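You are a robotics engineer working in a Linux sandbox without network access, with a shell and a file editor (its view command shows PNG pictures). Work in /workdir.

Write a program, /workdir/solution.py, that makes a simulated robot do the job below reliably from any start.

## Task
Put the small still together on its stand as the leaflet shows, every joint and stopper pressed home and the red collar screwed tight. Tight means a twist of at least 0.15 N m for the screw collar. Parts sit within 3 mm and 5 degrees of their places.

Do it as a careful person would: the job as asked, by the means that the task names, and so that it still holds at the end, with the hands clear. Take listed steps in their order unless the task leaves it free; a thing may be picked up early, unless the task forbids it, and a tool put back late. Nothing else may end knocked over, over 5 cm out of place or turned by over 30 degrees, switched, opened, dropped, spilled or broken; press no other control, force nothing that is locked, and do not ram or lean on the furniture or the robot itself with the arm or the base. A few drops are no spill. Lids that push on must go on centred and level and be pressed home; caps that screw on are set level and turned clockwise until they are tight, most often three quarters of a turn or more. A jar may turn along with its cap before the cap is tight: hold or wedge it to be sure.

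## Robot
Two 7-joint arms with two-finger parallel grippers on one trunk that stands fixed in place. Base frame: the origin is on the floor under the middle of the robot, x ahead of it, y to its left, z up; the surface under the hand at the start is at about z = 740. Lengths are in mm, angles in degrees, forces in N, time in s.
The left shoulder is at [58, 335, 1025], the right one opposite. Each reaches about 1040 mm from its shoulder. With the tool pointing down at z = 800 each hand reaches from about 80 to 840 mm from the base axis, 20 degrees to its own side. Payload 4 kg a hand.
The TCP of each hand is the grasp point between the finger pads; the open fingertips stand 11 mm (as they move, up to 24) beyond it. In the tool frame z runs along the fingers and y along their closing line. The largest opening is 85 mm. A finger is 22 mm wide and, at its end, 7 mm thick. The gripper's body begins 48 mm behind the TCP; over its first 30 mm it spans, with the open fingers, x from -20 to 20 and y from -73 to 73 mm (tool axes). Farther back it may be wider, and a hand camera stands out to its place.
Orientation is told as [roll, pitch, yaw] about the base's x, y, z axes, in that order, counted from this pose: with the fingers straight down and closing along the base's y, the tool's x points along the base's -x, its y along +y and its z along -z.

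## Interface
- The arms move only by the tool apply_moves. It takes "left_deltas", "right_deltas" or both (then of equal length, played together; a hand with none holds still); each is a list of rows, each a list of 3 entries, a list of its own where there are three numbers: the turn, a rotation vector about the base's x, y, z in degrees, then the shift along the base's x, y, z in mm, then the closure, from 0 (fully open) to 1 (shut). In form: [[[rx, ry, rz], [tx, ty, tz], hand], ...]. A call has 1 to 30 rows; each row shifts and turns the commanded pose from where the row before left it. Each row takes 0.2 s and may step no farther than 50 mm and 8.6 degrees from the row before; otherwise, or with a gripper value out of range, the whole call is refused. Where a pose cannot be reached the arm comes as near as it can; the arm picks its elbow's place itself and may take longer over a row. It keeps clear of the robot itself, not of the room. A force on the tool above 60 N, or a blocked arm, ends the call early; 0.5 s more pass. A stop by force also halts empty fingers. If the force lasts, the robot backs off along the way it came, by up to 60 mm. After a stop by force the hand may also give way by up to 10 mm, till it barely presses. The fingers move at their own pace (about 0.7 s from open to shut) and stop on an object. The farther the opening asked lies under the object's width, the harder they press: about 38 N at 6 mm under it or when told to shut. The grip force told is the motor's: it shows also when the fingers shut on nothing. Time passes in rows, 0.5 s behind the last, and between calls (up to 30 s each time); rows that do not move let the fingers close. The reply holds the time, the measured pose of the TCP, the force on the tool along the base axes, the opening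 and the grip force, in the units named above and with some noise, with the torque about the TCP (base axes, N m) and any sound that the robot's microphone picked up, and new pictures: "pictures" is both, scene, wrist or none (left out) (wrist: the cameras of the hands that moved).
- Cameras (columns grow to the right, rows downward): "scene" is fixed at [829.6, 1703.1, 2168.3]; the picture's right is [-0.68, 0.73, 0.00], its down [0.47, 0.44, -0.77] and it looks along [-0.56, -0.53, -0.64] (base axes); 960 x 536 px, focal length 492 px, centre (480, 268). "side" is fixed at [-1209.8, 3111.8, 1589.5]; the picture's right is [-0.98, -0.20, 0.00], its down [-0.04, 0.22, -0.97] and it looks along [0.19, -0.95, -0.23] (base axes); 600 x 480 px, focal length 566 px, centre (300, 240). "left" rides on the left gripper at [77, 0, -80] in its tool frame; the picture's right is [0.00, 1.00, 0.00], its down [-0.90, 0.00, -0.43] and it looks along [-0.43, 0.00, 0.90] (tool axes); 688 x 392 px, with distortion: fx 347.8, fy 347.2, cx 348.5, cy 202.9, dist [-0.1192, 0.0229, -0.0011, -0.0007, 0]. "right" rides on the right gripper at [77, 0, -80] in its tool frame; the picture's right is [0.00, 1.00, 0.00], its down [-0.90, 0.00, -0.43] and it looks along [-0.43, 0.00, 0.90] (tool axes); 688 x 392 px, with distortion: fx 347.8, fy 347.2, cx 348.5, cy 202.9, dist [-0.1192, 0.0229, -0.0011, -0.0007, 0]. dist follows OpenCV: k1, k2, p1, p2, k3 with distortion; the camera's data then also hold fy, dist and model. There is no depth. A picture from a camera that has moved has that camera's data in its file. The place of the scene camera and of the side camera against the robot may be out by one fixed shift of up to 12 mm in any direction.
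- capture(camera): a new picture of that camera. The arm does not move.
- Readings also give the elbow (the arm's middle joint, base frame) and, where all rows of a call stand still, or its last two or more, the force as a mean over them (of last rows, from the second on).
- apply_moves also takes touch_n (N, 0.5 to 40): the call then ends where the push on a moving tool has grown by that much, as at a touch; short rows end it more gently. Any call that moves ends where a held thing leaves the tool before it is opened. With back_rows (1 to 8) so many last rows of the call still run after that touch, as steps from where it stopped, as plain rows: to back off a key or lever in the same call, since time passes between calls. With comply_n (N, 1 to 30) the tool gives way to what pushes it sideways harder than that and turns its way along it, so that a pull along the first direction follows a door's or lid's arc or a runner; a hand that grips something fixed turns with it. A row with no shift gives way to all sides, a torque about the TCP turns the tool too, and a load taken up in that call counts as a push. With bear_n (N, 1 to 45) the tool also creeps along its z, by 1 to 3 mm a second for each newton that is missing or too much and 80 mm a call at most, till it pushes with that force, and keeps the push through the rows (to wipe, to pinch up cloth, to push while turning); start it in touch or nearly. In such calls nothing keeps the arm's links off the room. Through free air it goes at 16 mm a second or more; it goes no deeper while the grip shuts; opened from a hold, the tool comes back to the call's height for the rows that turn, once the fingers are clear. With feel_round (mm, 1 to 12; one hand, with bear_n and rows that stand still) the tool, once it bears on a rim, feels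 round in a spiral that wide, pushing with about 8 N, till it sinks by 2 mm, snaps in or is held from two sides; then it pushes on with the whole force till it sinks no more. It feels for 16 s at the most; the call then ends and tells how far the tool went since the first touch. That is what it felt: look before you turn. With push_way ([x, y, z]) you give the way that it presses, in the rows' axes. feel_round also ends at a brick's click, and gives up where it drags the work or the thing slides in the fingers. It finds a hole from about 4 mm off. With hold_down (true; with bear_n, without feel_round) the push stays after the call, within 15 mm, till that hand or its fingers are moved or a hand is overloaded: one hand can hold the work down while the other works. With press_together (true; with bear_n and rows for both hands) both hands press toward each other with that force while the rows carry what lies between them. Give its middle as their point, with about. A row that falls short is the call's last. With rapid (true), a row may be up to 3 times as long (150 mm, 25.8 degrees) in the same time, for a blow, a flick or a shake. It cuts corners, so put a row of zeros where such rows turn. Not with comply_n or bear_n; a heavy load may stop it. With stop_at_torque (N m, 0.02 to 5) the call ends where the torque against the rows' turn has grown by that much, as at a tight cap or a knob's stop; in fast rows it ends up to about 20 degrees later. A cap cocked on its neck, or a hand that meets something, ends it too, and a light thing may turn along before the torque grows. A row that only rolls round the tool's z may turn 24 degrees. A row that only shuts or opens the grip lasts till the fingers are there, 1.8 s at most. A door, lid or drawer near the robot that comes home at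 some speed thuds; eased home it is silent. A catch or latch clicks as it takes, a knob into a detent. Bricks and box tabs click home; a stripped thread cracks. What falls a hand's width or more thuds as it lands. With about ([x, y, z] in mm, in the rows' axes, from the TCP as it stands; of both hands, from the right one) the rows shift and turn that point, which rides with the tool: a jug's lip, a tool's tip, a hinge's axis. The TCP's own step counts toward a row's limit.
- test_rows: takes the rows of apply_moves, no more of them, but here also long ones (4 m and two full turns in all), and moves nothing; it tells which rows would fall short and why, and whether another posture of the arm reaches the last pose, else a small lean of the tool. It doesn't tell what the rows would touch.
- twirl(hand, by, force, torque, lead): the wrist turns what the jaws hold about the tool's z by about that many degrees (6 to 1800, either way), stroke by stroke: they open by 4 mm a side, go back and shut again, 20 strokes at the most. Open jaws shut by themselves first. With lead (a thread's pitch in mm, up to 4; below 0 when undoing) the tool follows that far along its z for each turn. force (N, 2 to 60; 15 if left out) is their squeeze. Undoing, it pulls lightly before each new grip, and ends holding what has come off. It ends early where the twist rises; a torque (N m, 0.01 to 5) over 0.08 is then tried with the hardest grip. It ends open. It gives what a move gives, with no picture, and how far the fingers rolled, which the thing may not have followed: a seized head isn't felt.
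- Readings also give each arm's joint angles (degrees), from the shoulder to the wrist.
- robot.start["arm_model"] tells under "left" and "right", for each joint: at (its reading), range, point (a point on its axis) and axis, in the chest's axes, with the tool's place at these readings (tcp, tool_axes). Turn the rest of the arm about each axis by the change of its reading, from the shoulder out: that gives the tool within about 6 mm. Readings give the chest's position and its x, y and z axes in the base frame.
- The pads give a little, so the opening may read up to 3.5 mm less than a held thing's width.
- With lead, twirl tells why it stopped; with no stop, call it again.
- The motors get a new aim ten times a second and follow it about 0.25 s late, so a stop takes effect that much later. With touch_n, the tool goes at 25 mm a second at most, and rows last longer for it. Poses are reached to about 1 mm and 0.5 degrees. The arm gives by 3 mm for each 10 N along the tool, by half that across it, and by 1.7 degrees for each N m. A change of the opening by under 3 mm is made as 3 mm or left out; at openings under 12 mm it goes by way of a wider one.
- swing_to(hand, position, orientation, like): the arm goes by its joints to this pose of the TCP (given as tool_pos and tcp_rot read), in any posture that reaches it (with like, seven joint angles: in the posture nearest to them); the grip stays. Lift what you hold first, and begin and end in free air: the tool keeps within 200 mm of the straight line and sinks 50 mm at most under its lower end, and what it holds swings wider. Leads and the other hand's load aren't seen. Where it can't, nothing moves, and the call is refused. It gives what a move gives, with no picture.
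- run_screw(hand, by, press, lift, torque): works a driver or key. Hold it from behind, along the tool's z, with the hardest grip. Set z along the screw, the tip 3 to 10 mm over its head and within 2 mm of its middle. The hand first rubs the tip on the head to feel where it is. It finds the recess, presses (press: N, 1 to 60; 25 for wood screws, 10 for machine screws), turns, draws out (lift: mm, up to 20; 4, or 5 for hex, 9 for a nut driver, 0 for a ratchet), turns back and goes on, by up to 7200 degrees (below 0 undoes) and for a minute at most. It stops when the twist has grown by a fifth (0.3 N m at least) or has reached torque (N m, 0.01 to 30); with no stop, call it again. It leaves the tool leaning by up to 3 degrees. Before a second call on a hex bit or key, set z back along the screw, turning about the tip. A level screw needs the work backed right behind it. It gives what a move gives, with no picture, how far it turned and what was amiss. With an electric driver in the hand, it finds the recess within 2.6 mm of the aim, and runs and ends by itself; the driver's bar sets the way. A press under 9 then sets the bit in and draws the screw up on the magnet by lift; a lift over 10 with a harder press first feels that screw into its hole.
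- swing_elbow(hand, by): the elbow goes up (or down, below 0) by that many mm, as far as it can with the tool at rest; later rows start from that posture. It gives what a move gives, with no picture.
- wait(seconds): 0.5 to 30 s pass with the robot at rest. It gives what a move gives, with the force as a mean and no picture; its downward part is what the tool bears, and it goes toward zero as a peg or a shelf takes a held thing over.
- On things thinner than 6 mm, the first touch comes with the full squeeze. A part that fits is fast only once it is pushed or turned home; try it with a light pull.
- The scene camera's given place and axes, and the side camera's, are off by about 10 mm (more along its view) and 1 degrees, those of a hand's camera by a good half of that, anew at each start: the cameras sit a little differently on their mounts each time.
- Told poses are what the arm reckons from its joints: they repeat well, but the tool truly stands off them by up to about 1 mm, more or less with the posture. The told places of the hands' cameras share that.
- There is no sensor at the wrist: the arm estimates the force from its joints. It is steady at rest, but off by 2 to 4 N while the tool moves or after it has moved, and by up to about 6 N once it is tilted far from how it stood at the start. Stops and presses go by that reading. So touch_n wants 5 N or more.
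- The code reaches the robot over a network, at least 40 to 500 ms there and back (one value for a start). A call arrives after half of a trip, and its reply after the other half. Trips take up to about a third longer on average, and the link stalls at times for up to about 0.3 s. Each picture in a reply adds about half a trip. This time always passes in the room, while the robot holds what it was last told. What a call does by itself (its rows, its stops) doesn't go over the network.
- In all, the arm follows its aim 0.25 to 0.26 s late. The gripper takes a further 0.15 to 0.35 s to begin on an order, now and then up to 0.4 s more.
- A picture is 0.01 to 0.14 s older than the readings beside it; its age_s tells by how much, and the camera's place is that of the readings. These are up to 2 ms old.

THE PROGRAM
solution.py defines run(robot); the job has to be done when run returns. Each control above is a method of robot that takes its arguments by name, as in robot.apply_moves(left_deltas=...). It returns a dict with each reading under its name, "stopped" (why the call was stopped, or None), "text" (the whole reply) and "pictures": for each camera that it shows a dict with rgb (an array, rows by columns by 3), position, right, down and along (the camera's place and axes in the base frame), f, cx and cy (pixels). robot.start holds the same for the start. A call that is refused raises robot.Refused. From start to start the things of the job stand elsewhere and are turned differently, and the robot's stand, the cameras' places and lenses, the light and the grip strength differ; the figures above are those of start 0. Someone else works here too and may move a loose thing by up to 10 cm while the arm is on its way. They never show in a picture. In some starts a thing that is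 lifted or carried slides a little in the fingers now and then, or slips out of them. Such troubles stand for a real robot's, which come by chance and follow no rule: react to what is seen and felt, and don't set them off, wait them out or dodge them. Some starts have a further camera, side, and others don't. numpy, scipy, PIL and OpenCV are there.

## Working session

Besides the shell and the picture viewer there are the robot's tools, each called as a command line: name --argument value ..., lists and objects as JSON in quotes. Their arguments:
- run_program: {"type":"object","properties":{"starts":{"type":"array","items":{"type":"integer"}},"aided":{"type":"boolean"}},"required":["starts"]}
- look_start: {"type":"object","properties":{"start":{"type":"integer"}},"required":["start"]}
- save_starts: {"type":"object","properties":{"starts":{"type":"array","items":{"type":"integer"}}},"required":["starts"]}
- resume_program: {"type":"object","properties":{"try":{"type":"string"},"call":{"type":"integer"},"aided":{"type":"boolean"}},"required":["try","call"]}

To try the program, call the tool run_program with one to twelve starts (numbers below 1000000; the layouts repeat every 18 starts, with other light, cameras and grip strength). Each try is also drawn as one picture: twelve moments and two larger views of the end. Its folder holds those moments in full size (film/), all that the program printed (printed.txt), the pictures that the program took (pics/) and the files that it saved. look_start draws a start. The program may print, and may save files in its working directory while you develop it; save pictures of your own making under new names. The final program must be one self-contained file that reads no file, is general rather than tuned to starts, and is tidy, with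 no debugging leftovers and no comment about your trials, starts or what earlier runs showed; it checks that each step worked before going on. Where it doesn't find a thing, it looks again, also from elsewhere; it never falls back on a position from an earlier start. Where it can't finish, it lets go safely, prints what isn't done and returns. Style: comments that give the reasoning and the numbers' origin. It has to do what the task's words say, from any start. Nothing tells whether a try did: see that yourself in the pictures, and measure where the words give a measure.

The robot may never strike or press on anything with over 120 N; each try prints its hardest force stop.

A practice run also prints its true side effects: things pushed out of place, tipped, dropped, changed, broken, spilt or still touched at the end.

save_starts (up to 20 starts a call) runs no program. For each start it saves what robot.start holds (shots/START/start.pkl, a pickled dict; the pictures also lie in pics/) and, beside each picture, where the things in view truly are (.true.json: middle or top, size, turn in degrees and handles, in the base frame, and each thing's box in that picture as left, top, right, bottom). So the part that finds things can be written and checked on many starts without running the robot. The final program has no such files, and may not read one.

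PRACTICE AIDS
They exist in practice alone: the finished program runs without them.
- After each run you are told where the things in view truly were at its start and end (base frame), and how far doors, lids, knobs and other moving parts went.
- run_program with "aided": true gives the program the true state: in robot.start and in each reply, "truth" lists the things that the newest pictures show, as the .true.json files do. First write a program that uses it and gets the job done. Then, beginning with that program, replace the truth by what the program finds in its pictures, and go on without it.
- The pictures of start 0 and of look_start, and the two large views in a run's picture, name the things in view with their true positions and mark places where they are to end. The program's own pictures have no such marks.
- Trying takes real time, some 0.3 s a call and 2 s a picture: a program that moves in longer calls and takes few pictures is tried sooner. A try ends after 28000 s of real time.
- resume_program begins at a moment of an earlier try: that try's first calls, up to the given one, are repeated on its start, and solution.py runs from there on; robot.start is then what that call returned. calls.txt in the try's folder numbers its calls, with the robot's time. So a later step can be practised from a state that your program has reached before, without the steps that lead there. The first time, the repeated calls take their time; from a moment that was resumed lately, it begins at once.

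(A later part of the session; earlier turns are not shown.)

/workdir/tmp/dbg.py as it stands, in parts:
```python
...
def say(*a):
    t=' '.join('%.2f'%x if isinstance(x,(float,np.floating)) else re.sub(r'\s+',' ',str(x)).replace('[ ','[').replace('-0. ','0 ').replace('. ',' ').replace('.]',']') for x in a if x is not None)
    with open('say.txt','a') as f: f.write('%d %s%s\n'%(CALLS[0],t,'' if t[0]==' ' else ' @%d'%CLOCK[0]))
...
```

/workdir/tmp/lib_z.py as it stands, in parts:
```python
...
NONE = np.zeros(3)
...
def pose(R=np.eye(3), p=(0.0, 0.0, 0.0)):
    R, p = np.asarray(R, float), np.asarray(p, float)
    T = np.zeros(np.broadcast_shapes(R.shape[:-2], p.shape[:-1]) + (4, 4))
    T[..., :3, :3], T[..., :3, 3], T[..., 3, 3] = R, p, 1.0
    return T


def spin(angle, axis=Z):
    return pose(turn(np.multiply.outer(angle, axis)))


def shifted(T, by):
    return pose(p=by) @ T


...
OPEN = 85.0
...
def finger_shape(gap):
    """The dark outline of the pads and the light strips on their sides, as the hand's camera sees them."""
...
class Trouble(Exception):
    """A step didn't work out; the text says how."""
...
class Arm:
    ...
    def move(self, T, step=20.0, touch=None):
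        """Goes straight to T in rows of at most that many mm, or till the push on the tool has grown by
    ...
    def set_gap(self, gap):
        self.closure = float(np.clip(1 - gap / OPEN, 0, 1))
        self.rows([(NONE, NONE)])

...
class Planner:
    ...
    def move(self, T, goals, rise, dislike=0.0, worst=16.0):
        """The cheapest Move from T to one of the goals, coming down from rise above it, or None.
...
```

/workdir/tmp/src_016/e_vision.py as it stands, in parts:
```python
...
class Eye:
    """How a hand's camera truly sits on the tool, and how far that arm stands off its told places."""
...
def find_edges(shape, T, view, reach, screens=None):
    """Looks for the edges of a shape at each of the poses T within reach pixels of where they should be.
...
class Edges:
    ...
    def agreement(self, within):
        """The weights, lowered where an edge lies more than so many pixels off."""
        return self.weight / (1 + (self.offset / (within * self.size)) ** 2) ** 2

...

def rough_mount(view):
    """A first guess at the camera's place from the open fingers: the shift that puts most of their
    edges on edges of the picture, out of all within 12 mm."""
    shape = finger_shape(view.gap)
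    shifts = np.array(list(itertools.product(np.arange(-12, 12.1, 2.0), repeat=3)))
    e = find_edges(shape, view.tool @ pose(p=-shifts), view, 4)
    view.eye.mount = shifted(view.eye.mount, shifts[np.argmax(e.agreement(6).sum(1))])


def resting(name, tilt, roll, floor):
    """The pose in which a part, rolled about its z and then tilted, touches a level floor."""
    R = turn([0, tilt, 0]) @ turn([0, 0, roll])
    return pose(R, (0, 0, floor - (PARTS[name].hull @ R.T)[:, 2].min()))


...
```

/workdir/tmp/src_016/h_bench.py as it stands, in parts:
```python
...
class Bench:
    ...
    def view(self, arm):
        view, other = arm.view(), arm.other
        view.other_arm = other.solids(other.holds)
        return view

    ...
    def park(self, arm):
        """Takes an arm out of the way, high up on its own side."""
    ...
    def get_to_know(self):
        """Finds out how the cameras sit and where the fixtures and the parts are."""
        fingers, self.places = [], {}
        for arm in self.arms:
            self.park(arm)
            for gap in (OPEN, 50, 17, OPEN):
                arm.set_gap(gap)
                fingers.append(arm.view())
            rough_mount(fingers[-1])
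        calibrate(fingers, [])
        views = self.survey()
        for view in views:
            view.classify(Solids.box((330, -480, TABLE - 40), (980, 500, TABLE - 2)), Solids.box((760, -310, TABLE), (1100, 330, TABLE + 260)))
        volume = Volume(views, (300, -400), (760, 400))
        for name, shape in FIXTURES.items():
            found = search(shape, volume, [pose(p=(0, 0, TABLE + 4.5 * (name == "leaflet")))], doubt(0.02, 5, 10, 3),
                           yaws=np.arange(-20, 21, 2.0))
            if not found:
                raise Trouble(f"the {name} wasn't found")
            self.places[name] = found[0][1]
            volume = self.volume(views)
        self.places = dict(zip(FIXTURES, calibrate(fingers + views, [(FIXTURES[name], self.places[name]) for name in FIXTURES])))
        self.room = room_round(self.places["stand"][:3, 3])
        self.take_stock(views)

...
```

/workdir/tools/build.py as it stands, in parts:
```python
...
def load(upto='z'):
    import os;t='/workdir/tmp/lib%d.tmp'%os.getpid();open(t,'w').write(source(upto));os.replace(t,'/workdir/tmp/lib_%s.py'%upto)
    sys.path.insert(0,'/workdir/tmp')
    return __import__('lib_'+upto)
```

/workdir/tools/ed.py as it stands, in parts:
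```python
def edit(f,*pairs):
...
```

View /workdir/tmp/m.png

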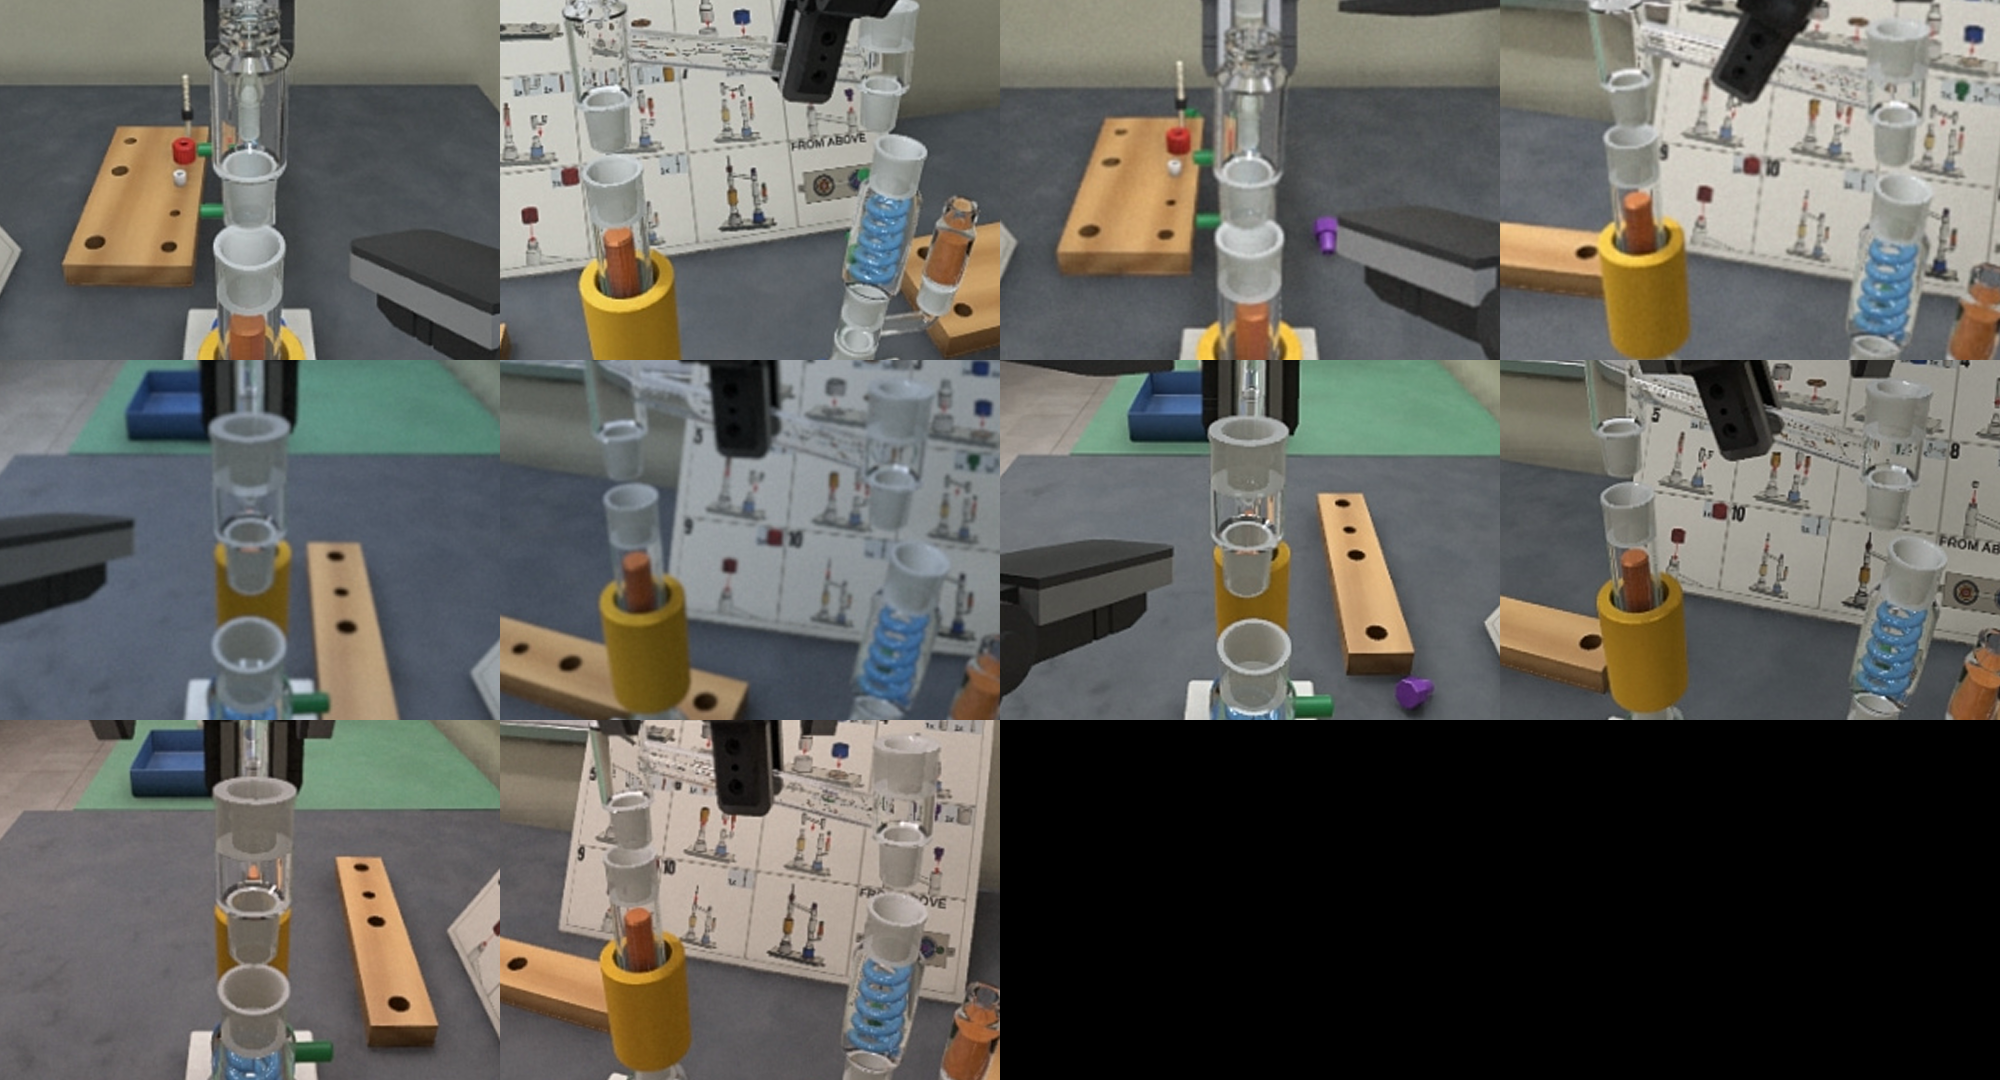

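```bash
cd /workdir; python - <<'E'
import re,glob,collections
D=collections.defaultdict(list)
for f in sorted(glob.glob('runs/016_*/say.txt')):
    L=open(f).read().splitlines();name=None;cur=[]
    for i,l in enumerate(L):
        m=re.match(r'\d+ (aside )?([a-z ]+?) (left|right) (True|False)?',l)
        if m and not l.split(' ',1)[1].startswith(' '):
            name=m.group(2) if m.group(4)=='True' else None;cur=[]
            if name: D[name].append((f[14:16],cur))
        m=re.match(r'\d+  (low|pressed on|after) ([-\d.]+)',l)
        if m: cur.append(m.group(1)[0]+('%.1f'%float(m.group(2)) if m.group(1)!='after' else m.group(2)[1:]))
        if 'snap' in l: cur.append('S')
        if '  press ' in l: cur.append('P'+l.split(' [')[0].split()[-1].split(':')[0])
        if '!!' in l and "where it was" not in l: cur.append('!')
for n,v in D.items():
    print(n+':',' | '.join(s+' '+' '.join(c) for s,c in v if c))
E
```

```text
heating block: 37 l-0.5 a.80 | 38 l5.2 a.84 | 39 l-0.3 a.30 a.68 | 40 l-0.1 a.80 | 41 l0.3 a.78 | 43 l-1.2 a.76 | 45 l0.6 a.73 | 46 l1.0 a.53 | 50 l7.3 a.06 a.14 l3.6 P0.4 p4.0 ! a.08 a.28 l3.4 P0.3 p3.7 ! a.08 a.24 l3.2 P-3.8 p-0.6 | 51 l3.3 a.59 | 52 l-1.4 a.77 | 53 l-0.5 a.79
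cork mat: 37 l0.6 a.71 | 38 l15.5 l15.2 l13.5 l17.2 l17.4 l15.2 l15.3 l0.8 a.71 | 39 l3.9 a.77 | 40 l2.0 a.70 | 41 l1.1 a.70 | 43 l0.5 a.69 | 45 l14.0 l14.2 l13.6 l0.7 a.69 | 46 l0.8 a.73 | 50 l14.5 l14.5 l14.3 l14.3 l14.1 l11.9 l11.8 l-0.8 a.72 | 51 l13.9 l0.6 a.76 | 52 l14.0 l0.4 a.66 | 53 l0.6 a.69
flask: 37 l1.2 a.67 | 38 l0.6 a.60 | 39 l0.3 a.56 | 40 l0.1 a.67 | 41 l0.5 a.58 | 43 l0.1 a.60 | 45 l0.8 a.60 | 46 l1.1 a.62 | 50 ! l1.2 | 50 ! l0.1 | 50 ! l-0.0 | 50 ! l-2.7 | 51 l0.4 a.75 | 52 l-0.2 a.59 | 53 l0.1 a.59
cooling block: 37 l0.6 a.71 | 38 l2.6 a.75 | 39 l-0.2 a.70 | 40 l1.0 a.75 | 41 l0.4 a.72 | 43 l-0.1 a.72 | 45 l0.6 a.64 | 46 l1.0 a.69 | 51 l1.5 a.81 | 52 l0.4 a.69 | 53 l0.2 a.64
column: 37 l1.6 S P-1.3 | 38 l2.5 S P-0.9 | 39 l1.0 S P-1.1 | 40 l1.4 S P-1.2 | 41 l1.4 S P-1.3 | 43 l1.1 S P-1.3 | 45 ! | 45 l1.1 S P-1.2 | 46 l1.5 S P-1.1 | 51 l1.6 S P-1.3 | 52 l0.8 S P-0.6 | 53 l1.8 S P-1.6
receiver: 37 l-0.0 a.69 | 38 l0.2 a.75 a.64 | 39 l0.1 a.56 a.59 | 40 l-0.1 a.62 | 41 l0.1 a.72 | 43 l0.6 a.68 | 45 l-0.4 a.75 | 46 l-0.2 a.73 | 51 l0.6 a.70 | 52 l-0.4 a.56 | 53 l-0.2 a.69
gauze: 37 l42.2 a.74 a.68 | 38 l49.7 a.50 | 39 l48.9 a.36 a.58 | 40 l41.2 a.56 | 41 l44.9 a.38 a.58 | 43 l44.9 a.30 a.72 | 45 l46.4 a.31 a.65 | 46 l41.4 a.70 | 51 l45.4 a.29 a.64 | 52 l49.7 a.64 | 53 l43.0 a.31 a.69
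adaptor: 37 l15.0 P-8.4 a.50 a.57 l5.5 S P-6.2 p-0.8 | 38 l13.8 S P-13.7 | 39 l13.8 S P-12.4 | 40 l20.7 l20.6 l14.1 P-9.5 a.66 a.59 l5.7 S P-5.5 p0.2 | 41 l13.6 S P-14.5 | 43 l12.8 P-7.0 a.73 a.58 l5.4 S P-6.0 p-0.6 | 45 l15.0 S P-13.2 | 46 l9.0 S P-7.9 | 51 l14.5 S P-14.3 | 52 l14.7 S P-12.8 | 53 l14.0 S P-11.9
sleeve: 37 l9.2 a.80 | 38 l11.1 a.82 | 39 l8.8 a.84 | 40 l7.8 a.81 | 41 l7.7 a.82 | 43 l7.5 a.79 | 45 l122.4 l7.5 a.83 | 46 l8.4 a.81 | 51 l9.7 a.68 | 52 l8.7 a.82 | 53 l0.1 a.74
condenser: 37 l1.2 S P-0.9 | 38 l1.0 S P-0.9 | 39 l2.2 S P-1.7 | 40 l1.6 S P-1.3 | 41 l1.7 S P-1.7 | 43 l1.7 S P-1.5 | 45 l1.1 S P-1.6 | 46 l1.9 S P-1.5 | 51 l1.8 S P-1.5 | 52 l1.4 S P-1.1 | 53 l1.9 S P-0.8
drying tube: 37 l-1.6 P-0.9 a.26 a.17 l-2.8 P-0.1 p-2.9 ! a.14 a.10 l-2.4 S P-1.1 p-3.5 | 38 l-2.5 P-0.4 a.69 a.45 l2.9 S P-1.7 p1.2 | 39 ! | 39 ! | 39 ! ! | 40 l-1.1 S P-0.9 | 41 l0.6 S P-1.3 | 43 l0.6 S P-0.9 | 45 l-1.0 P-1.3 a.55 l-0.5 S P-1.8 p-2.3 | 46 l0.9 S P-0.9 | 51 l1.1 S P-1.7 | 52 l0.0 S P-0.9 | 53 l-1.5 P-0.5 a.49 l1.1 S P-2.0 p-0.9
bridge: 37 l-0.3 l12.5 l0.8 P-0.5 a.52 ! a.53 ! a.49 l0.8 S P-1.2 p-0.4 | 38 l-1.2 l12.5 l3.5 S P-1.7 | 40 l-0.4 l12.0 l0.3 P-0.4 a.47 l1.9 S P-1.4 p0.5 | 41 l0.3 l12.1 l2.8 S P-1.7 | 43 l-0.3 l12.2 l-0.2 S P-2.5 | 45 l4.0 l14.3 l14.3 P-1.2 l14.9 l13.8 P-0.8 l13.4 l13.3 P-3.8 a.40 a.17 l1.9 S P9.5 p11.4 | 46 l0.9 l12.0 l0.8 S P-1.7 | 51 l0.8 l17.2 l11.7 l-0.7 P-1.5 a.61 l2.1 S P-1.4 p0.7 | 52 l8.5 l8.6 l0.6 l12.4 l2.0 S P-1.8 | 53 l-0.1 l12.9 l1.5 P-0.1 a.41 a.50 l2.2 S P-1.4 p0.8
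plug: 37 l6.7 S P-4.3 | 38 l9.8 l10.1 l9.6 l8.4 l7.6 l8.2 l8.2 l8.3 l9.8 l8.1 l8.3 l10.4 l9.9 l8.6 l10.0 ! l1.6 | 38 l10.6 l6.7 S P-5.5 | 40 l10.8 l7.2 S P-5.9 | 41 l7.8 l6.8 S P-5.2 | 43 l6.7 S P-5.3 | 45 l10.1 l9.6 l9.8 l9.8 l9.5 l9.4 l9.3 l9.1 l9.4 l9.3 l8.0 l7.7 l7.8 l8.1 l8.1 ! l-1.7 | 45 l7.6 l7.6 l7.8 l7.4 P-15.0 a.20 a.11 l-8.7 P-0.8 p-9.5 ! ! ! ! | 46 ! | 46 l9.2 l9.2 l9.2 l5.0 S P-5.9 | 51 l8.4 l8.0 l7.4 S P-5.7 | 52 l6.5 S P-5.6 | 53 l7.6 l6.5 S P-4.3
bush: 37 l0.7 a.42 a.24 l1.3 P-1.9 p-0.6 | 38 l0.9 a.45 l-1.0 P-0.8 p-1.8 | 40 l1.3 a.73 l-1.1 P-0.5 p-1.6 | 41 ! | 41 l1.1 a.28 a.57 l-1.3 P-0.6 p-1.9 | 43 l0.0 a.58 l1.6 P-1.0 p0.6 | 46 l0.6 a.72 l-1.6 P-0.8 p-2.4 | 51 l4.1 l3.8 l2.6 l-0.3 a.48 l2.9 P-1.3 p1.6 | 52 l4.4 l4.8 l4.6 l2.3 a.23 a.26 l2.0 P-1.6 p0.4 | 53 l1.8 a.65 l-0.6 P-0.8 p-1.4
stopper: 37 l1.4 S P-1.4 | 38 l1.5 S P-1.4 | 40 l1.3 S P-1.3 | 41 l1.7 S P-1.5 | 43 l1.6 S P-1.1 | 46 l0.6 S P-1.1 | 51 l1.2 S P-1.3 | 52 l1.5 S P-1.0 | 53 ! | 53 l1.4 P-0.5 a.52 l-0.3 S P-1.3 p-1.6
collar: 37 l8.1 a.73 a.79 l-1.1 P-0.1 p-1.2 | 38 l7.8 a.53 a.62 l2.3 P-0.1 p2.2 | 40 l8.0 a.68 a.78 l-0.1 P-0.1 p-0.2 | 41 l8.2 a.75 a.85 l-0.6 P-0.2 p-0.8 | 43 l8.2 a.75 a.79 l1.6 P-0.2 p1.4 | 46 l8.4 a.70 a.76 l-0.8 P-0.1 p-0.9 | 51 l8.4 a.69 a.76 l0.1 P-0.2 p-0.1 | 52 l8.6 a.76 a.80 l3.6 P-0.1 p3.5 | 53 l8.2 a.59 a.77 l0.3 P-0.3 p-0.0
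thermometer: 37 l2.5 a.59 a.48 | 38 l50.6 l50.6 l50.6 l50.5 l50.4 l50.2 l50.6 l50.6 l50.6 l50.5 l50.2 l50.1 l50.3 l50.0 l49.9 ! l1.2 | 38 ! l0.6 | 38 l1.8 a.56 | 40 l3.1 a.64 | 41 l2.6 a.58 a.62 | 43 l3.5 a.58 a.57 l2.0 P-0.2 p1.9 | 46 l3.3 a.74 a.58 | 51 l2.8 a.74 a.57 | 52 l47.0 l48.1 l47.6 l47.2 l47.7 l51.3 l51.4 l51.3 l50.8 l51.4 l49.0 l49.0 l48.9 l48.6 l48.9 ! l0.2 | 52 l47.3 l47.5 l47.5 l46.6 l47.0 l47.9 l48.1 l47.8 l47.3 l47.6 l51.3 l51.3 l51.5 l51.6 l50.9 ! l1.2 | 52 l51.7 l51.6 l51.7 l51.6 l51.4 l51.5 l51.6 l51.4 l51.9 l51.2 l51.0 l51.2 l51.2 l51.0 l51.8 ! l-2.3 | 53 l2.9 a.62 a.61
```

```bash
cd /workdir; for s in 37 38 40 41 43 46 51 52 53; do echo -n "$s: "; awk '/^[0-9]+ adaptor (left|right) True/{f=1} /^[0-9]+ bridge (left|right) True/{f=0} f' runs/016_start$s/say.txt | grep "tower\|condenser \(left\|right\) True\|drying tube \(left\|right\) True" | sed -E 's/^[0-9]+ +//; s/ err.*//; s/ (left|right) True.*//; s/tower //' | tr '\n' '|'; python - <<E
import pickle,glob
D=[pickle.load(open(f,'rb')) for f in sorted(glob.glob('runs/016_start$s/v*.pkl'))[60:]]
print()
print('    ',' '.join('%s:%s/%s'%(u[:4],*[[x for x in D if x['fitted'][-1:]==[u]][-1]['truth'][n]['yaw'] for n in ('vent adaptor','coil condenser')]) for u in ('sleeve','condenser','drying tube','bridge','plug','stopper','collar')))
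E
done
```

```text
37: 0.44 -28.23 0.31|0.37 -90.95 0.55|condenser|drying tube|0.37 -90.09 4.80|
     slee:-91.0/-82.0 cond:-91.0/-88.0 dryi:-90.0/-88.0 brid:-90.0/-88.0 plug:-88.0/-86.0 stop:-89.0/-86.0 coll:-88.0/-86.0
38: 0.44 165.38 1.07|0.42 -89.41 2.71|condenser|drying tube|drying tube|0.42 -87.50 3.32|
     slee:-89.0/-89.0 cond:-89.0/-89.0 dryi:-87.0/-87.0 brid:-94.0/-93.0 plug:-96.0/-95.0 stop:-96.0/-95.0 coll:-96.0/-95.0
40: 0.61 134.76 0.13|0.63 -90.94 0.47|condenser|drying tube|0.48 -90.60 1.01|
     slee:-90.0/-94.0 cond:-91.0/-88.0 dryi:-91.0/-89.0 brid:-91.0/-89.0 plug:-87.0/-85.0 stop:-87.0/-85.0 coll:-87.0/-84.0
41: 0.48 -149.57 1.66|0.54 -89.21 1.15|condenser|drying tube|0.44 -88.70 1.21|
     slee:-91.0/-80.0 cond:-91.0/-89.0 dryi:-90.0/-88.0 brid:-90.0/-88.0 plug:-87.0/-85.0 stop:-87.0/-85.0 coll:-87.0/-85.0
43: 0.53 -179.92 1.07|0.58 -92.62 1.40|0.57 -86.95 1.46|0.58 -92.43 1.52|condenser|drying tube|drying tube|0.50 -89.73 1.35|
     slee:-91.0/-90.0 cond:-91.0/-89.0 dryi:-89.0/-88.0 brid:-88.0/-87.0 plug:-87.0/-86.0 stop:-87.0/-85.0 coll:-87.0/-85.0
46: 0.60 -91.67 0.40|condenser|drying tube|0.54 -89.54 2.85|
     slee:-92.0/-90.0 cond:-91.0/-90.0 dryi:-90.0/-89.0 brid:-90.0/-89.0 plug:-91.0/-89.0 stop:-90.0/-89.0 coll:-90.0/-89.0
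51: 0.53 -151.91 1.95|0.53 -88.17 1.44|condenser|drying tube|0.51 -87.72 3.81|
     slee:-90.0/-90.0 cond:-90.0/-89.0 dryi:-89.0/-88.0 brid:-89.0/-89.0 plug:-90.0/-90.0 stop:-90.0/-89.0 coll:-90.0/-89.0
52: 0.47 179.38 1.31|0.47 -89.43 1.83|condenser|condenser|drying tube|0.54 -89.63 1.35|
     slee:-90.0/-86.0 cond:-90.0/-90.0 dryi:-89.0/-90.0 brid:-89.0/-90.0 plug:-90.0/-90.0 stop:-89.0/-90.0 coll:-89.0/-90.0
53: 0.50 179.17 0.50|0.46 -89.00 0.67|condenser|drying tube|0.43 -89.32 3.60|
     slee:-90.0/-90.0 cond:-90.0/-90.0 dryi:-90.0/-90.0 brid:-90.0/-90.0 plug:-88.0/-88.0 stop:-88.0/-88.0 coll:-88.0/-88.0
```

```bash
cd /workdir; cat tools/ed.py; cat > tmp/e1.py <<'E'
from ed import edit
edit('e_vision.py',('def rough_mount(view):','def resting('),'''def rough_mount(views):
    """A first guess at a camera's place from its views of the fingers: the shift, out of all within 28 mm,
    that puts most of their edges on edges of the pictures. Tells whether that is a good half of them."""
    eye = views[0].eye
    for span, step, reach in ((28, 4.0, 7), (4, 1.0, 3)):
        shifts = np.array(list(itertools.product(np.arange(-span, span + step, step), repeat=3)))
        edges = [find_edges(finger_shape(view.gap), view.tool @ pose(p=-shifts), view, reach) for view in views]
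        share = np.concatenate([e.agreement(1.5 * reach) for e in edges], 1).mean(1)
        eye.mount = shifted(eye.mount, shifts[np.argmax(share)])
    return share.max() > 0.55


''')
edit('h_bench.py','''            self.park(arm)
            for gap in (OPEN, 50, 17, OPEN):
                arm.set_gap(gap)
                fingers.append(arm.view())
            rough_mount(fingers[-1])
''','''            self.park(arm)
            arm.eye = Eye()
            for gap in (OPEN, 50, 17, OPEN):
                arm.set_gap(gap)
                fingers.append(arm.view())
            if not rough_mount(fingers[-4:]):
                arm.move(spin(-40 * arm.sign) @ shifted(arm.T, NONE))
                raise Trouble(f"the {arm.side} camera doesn't show its fingers")
''')
E
sed -n 1,200p tools/fake.py
```

```text
def edit(f,*pairs):
    f='/workdir/'+f;s=open(f).read()
    for a,b in zip(pairs[::2],pairs[1::2]):
        if isinstance(a,tuple):
            i=s.index(a[0]);j=s.index(a[1],i+1) if a[1] else len(s);s=s[:i]+b+s[j:]
        else:
            assert s.count(a)==1,(f,s.count(a),a);s=s.replace(a,b)
    open(f,'w').write(s)
"A robot without physics or pictures, to catch errors in the planning and bookkeeping."
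import sys;sys.path.insert(0,'/workdir/tools')
import os
os.environ['OPENBLAS_NUM_THREADS']='1'
import build,pickle,time,numpy as np,re
np.set_printoptions(precision=1,suppress=True,linewidth=200)
L=build.load('x');globals().update({k:v for k,v in vars(L).items() if k[0]!='_'})
VERBOSE='-v' in sys.argv
def say(*a):
    if VERBOSE or not str(a[0]).startswith('  ') or 'cornered' in str(a[0]): print(' '.join('%.1f'%x if isinstance(x,(float,np.floating)) else str(x) for x in a if x is not None),flush=True)
L.say=say;L.off=lambda *a:None
class Fake:
    class Refused(Exception): pass
    def __init__(s,n):
        s.start=pickle.load(open(f'/workdir/shots/{n}/start.pkl','rb'));s.r=dict(s.start);s.kin={k:Kinematics(s.start,k) for k in SIDES};s.t=0;s.calls=0;s.pics=0;s.job=None;s.width={k:0 for k in SIDES}
        for k in SIDES: s.put(k,np.array(s.r[k+'_joint angles']))
    def put(s,k,q):
        T=s.kin[k].forward(q)[0];s.r.update({k+'_joint angles':q,k+'_tool_pos':T[:3,3],k+'_tcp_rot':told_angles(T),'stopped':None,'text':''});s.calls+=1;return dict(s.r)
    def swing_to(s,hand,position,orientation,like):
        T=pose(Rotation.from_euler('xyz',orientation,degrees=True).as_matrix()@TOOL_DOWN,position);q=s.kin[hand].follow(np.array(like),T)[0]
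        s.t+=1.2+np.abs(q-s.r[hand+'_joint angles']).max()/28;return s.put(hand,q)
    def apply_moves(s,left_deltas=None,right_deltas=None,**o):
        k='left' if left_deltas else 'right';q=np.array(s.r[k+'_joint angles']);T=s.kin[k].forward(q)[0];assert len(left_deltas or right_deltas)<=30
        for r,t,c in left_deltas or right_deltas:
            assert np.linalg.norm(t)<=50 and np.linalg.norm(r)<=8.6
            T=pose(turn(r)@T[:3,:3],T[:3,3]+t);q,ok=s.kin[k].follow(q,T);s.t+=0.2
            if not ok: print('!! row falls short',k,q)
        g=85*(1-c)
        if g>s.width[k]+1 and s.job.arms[k=='right'].holds is None and s.r[k+'_finger_gap']==s.width[k]: s.width[k]=0
        s.r[k+'_finger_gap']=max(g,s.width[k]);s.t+=0.7;return s.put(k,q)
    def twirl(s,hand,**k): return {**s.put(hand,np.array(s.r[hand+'_joint angles'])),'stopped':'twist','fingers rolled':3,'strokes':1}
def poses_of(n):
    return dict(pickle.load(open('/workdir/tmp/poses2.pkl','rb'))[n])
def play(n):
    r=Fake(n);j=r.job=Job(r);F=poses_of(n)
    j.places={k:(at_rest(k,T,F['stand'][2,3]) if k in PARTS else T) for k,T in F.items() if T is not None};j.room=room_round(F['stand'][:3,3])
    def view(a): r.pics+=1;return type('V',(),{'eye':a.eye})
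    Arm.view=view;L.best_fit=lambda shape,T,*a,**k:(T,0.8);Arm.press=lambda a,*x:setattr(a,"heard",a.heard+1)
    lower=Job.lower
    def l2(arm,T,*a,**k):
        h=lower(j,arm,T,*a,**k)
        if h<0: arm.move(T);h=0
        return h
    j.lower=l2;j.get_to_know=lambda:None;j.inspect=lambda name:None
    pick=Job.pick
    def p2(s,name,move):
        move.arm.set_gap(move.grasp.opening);r.width[move.arm.side]=move.grasp.width
        try: pick(s,name,move)
        except Trouble: r.width[move.arm.side]=0;raise
    hs=Job.hold_still
    def h2(arm,point):
        try: hs(j,arm,point)
        except Trouble as e:
            if 'get hold' not in str(e): raise
    j.hold_still=h2
    j.pick=lambda name,move:p2(j,name,move)
    return r,j
if __name__=='__main__':
  for n in [int(a) for a in sys.argv[1:] if a[0]!='-']:
    r,j=play(n);t0=time.time();print('== layout',n);j.prepare()
    for st in STEPS:
        try: j.do(st)
        except Trouble as e:
            print('!!',st.name,repr(e));j.places[st.name]=j.seat(st);j.fitted.append(st.name)
            for a in j.arms: a.holds=None;r.width[a.side]=0
    print('robot %.0f s, %d calls, %d pics, cpu %.0f'%(r.t,r.calls,r.pics,time.time()-t0))
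```

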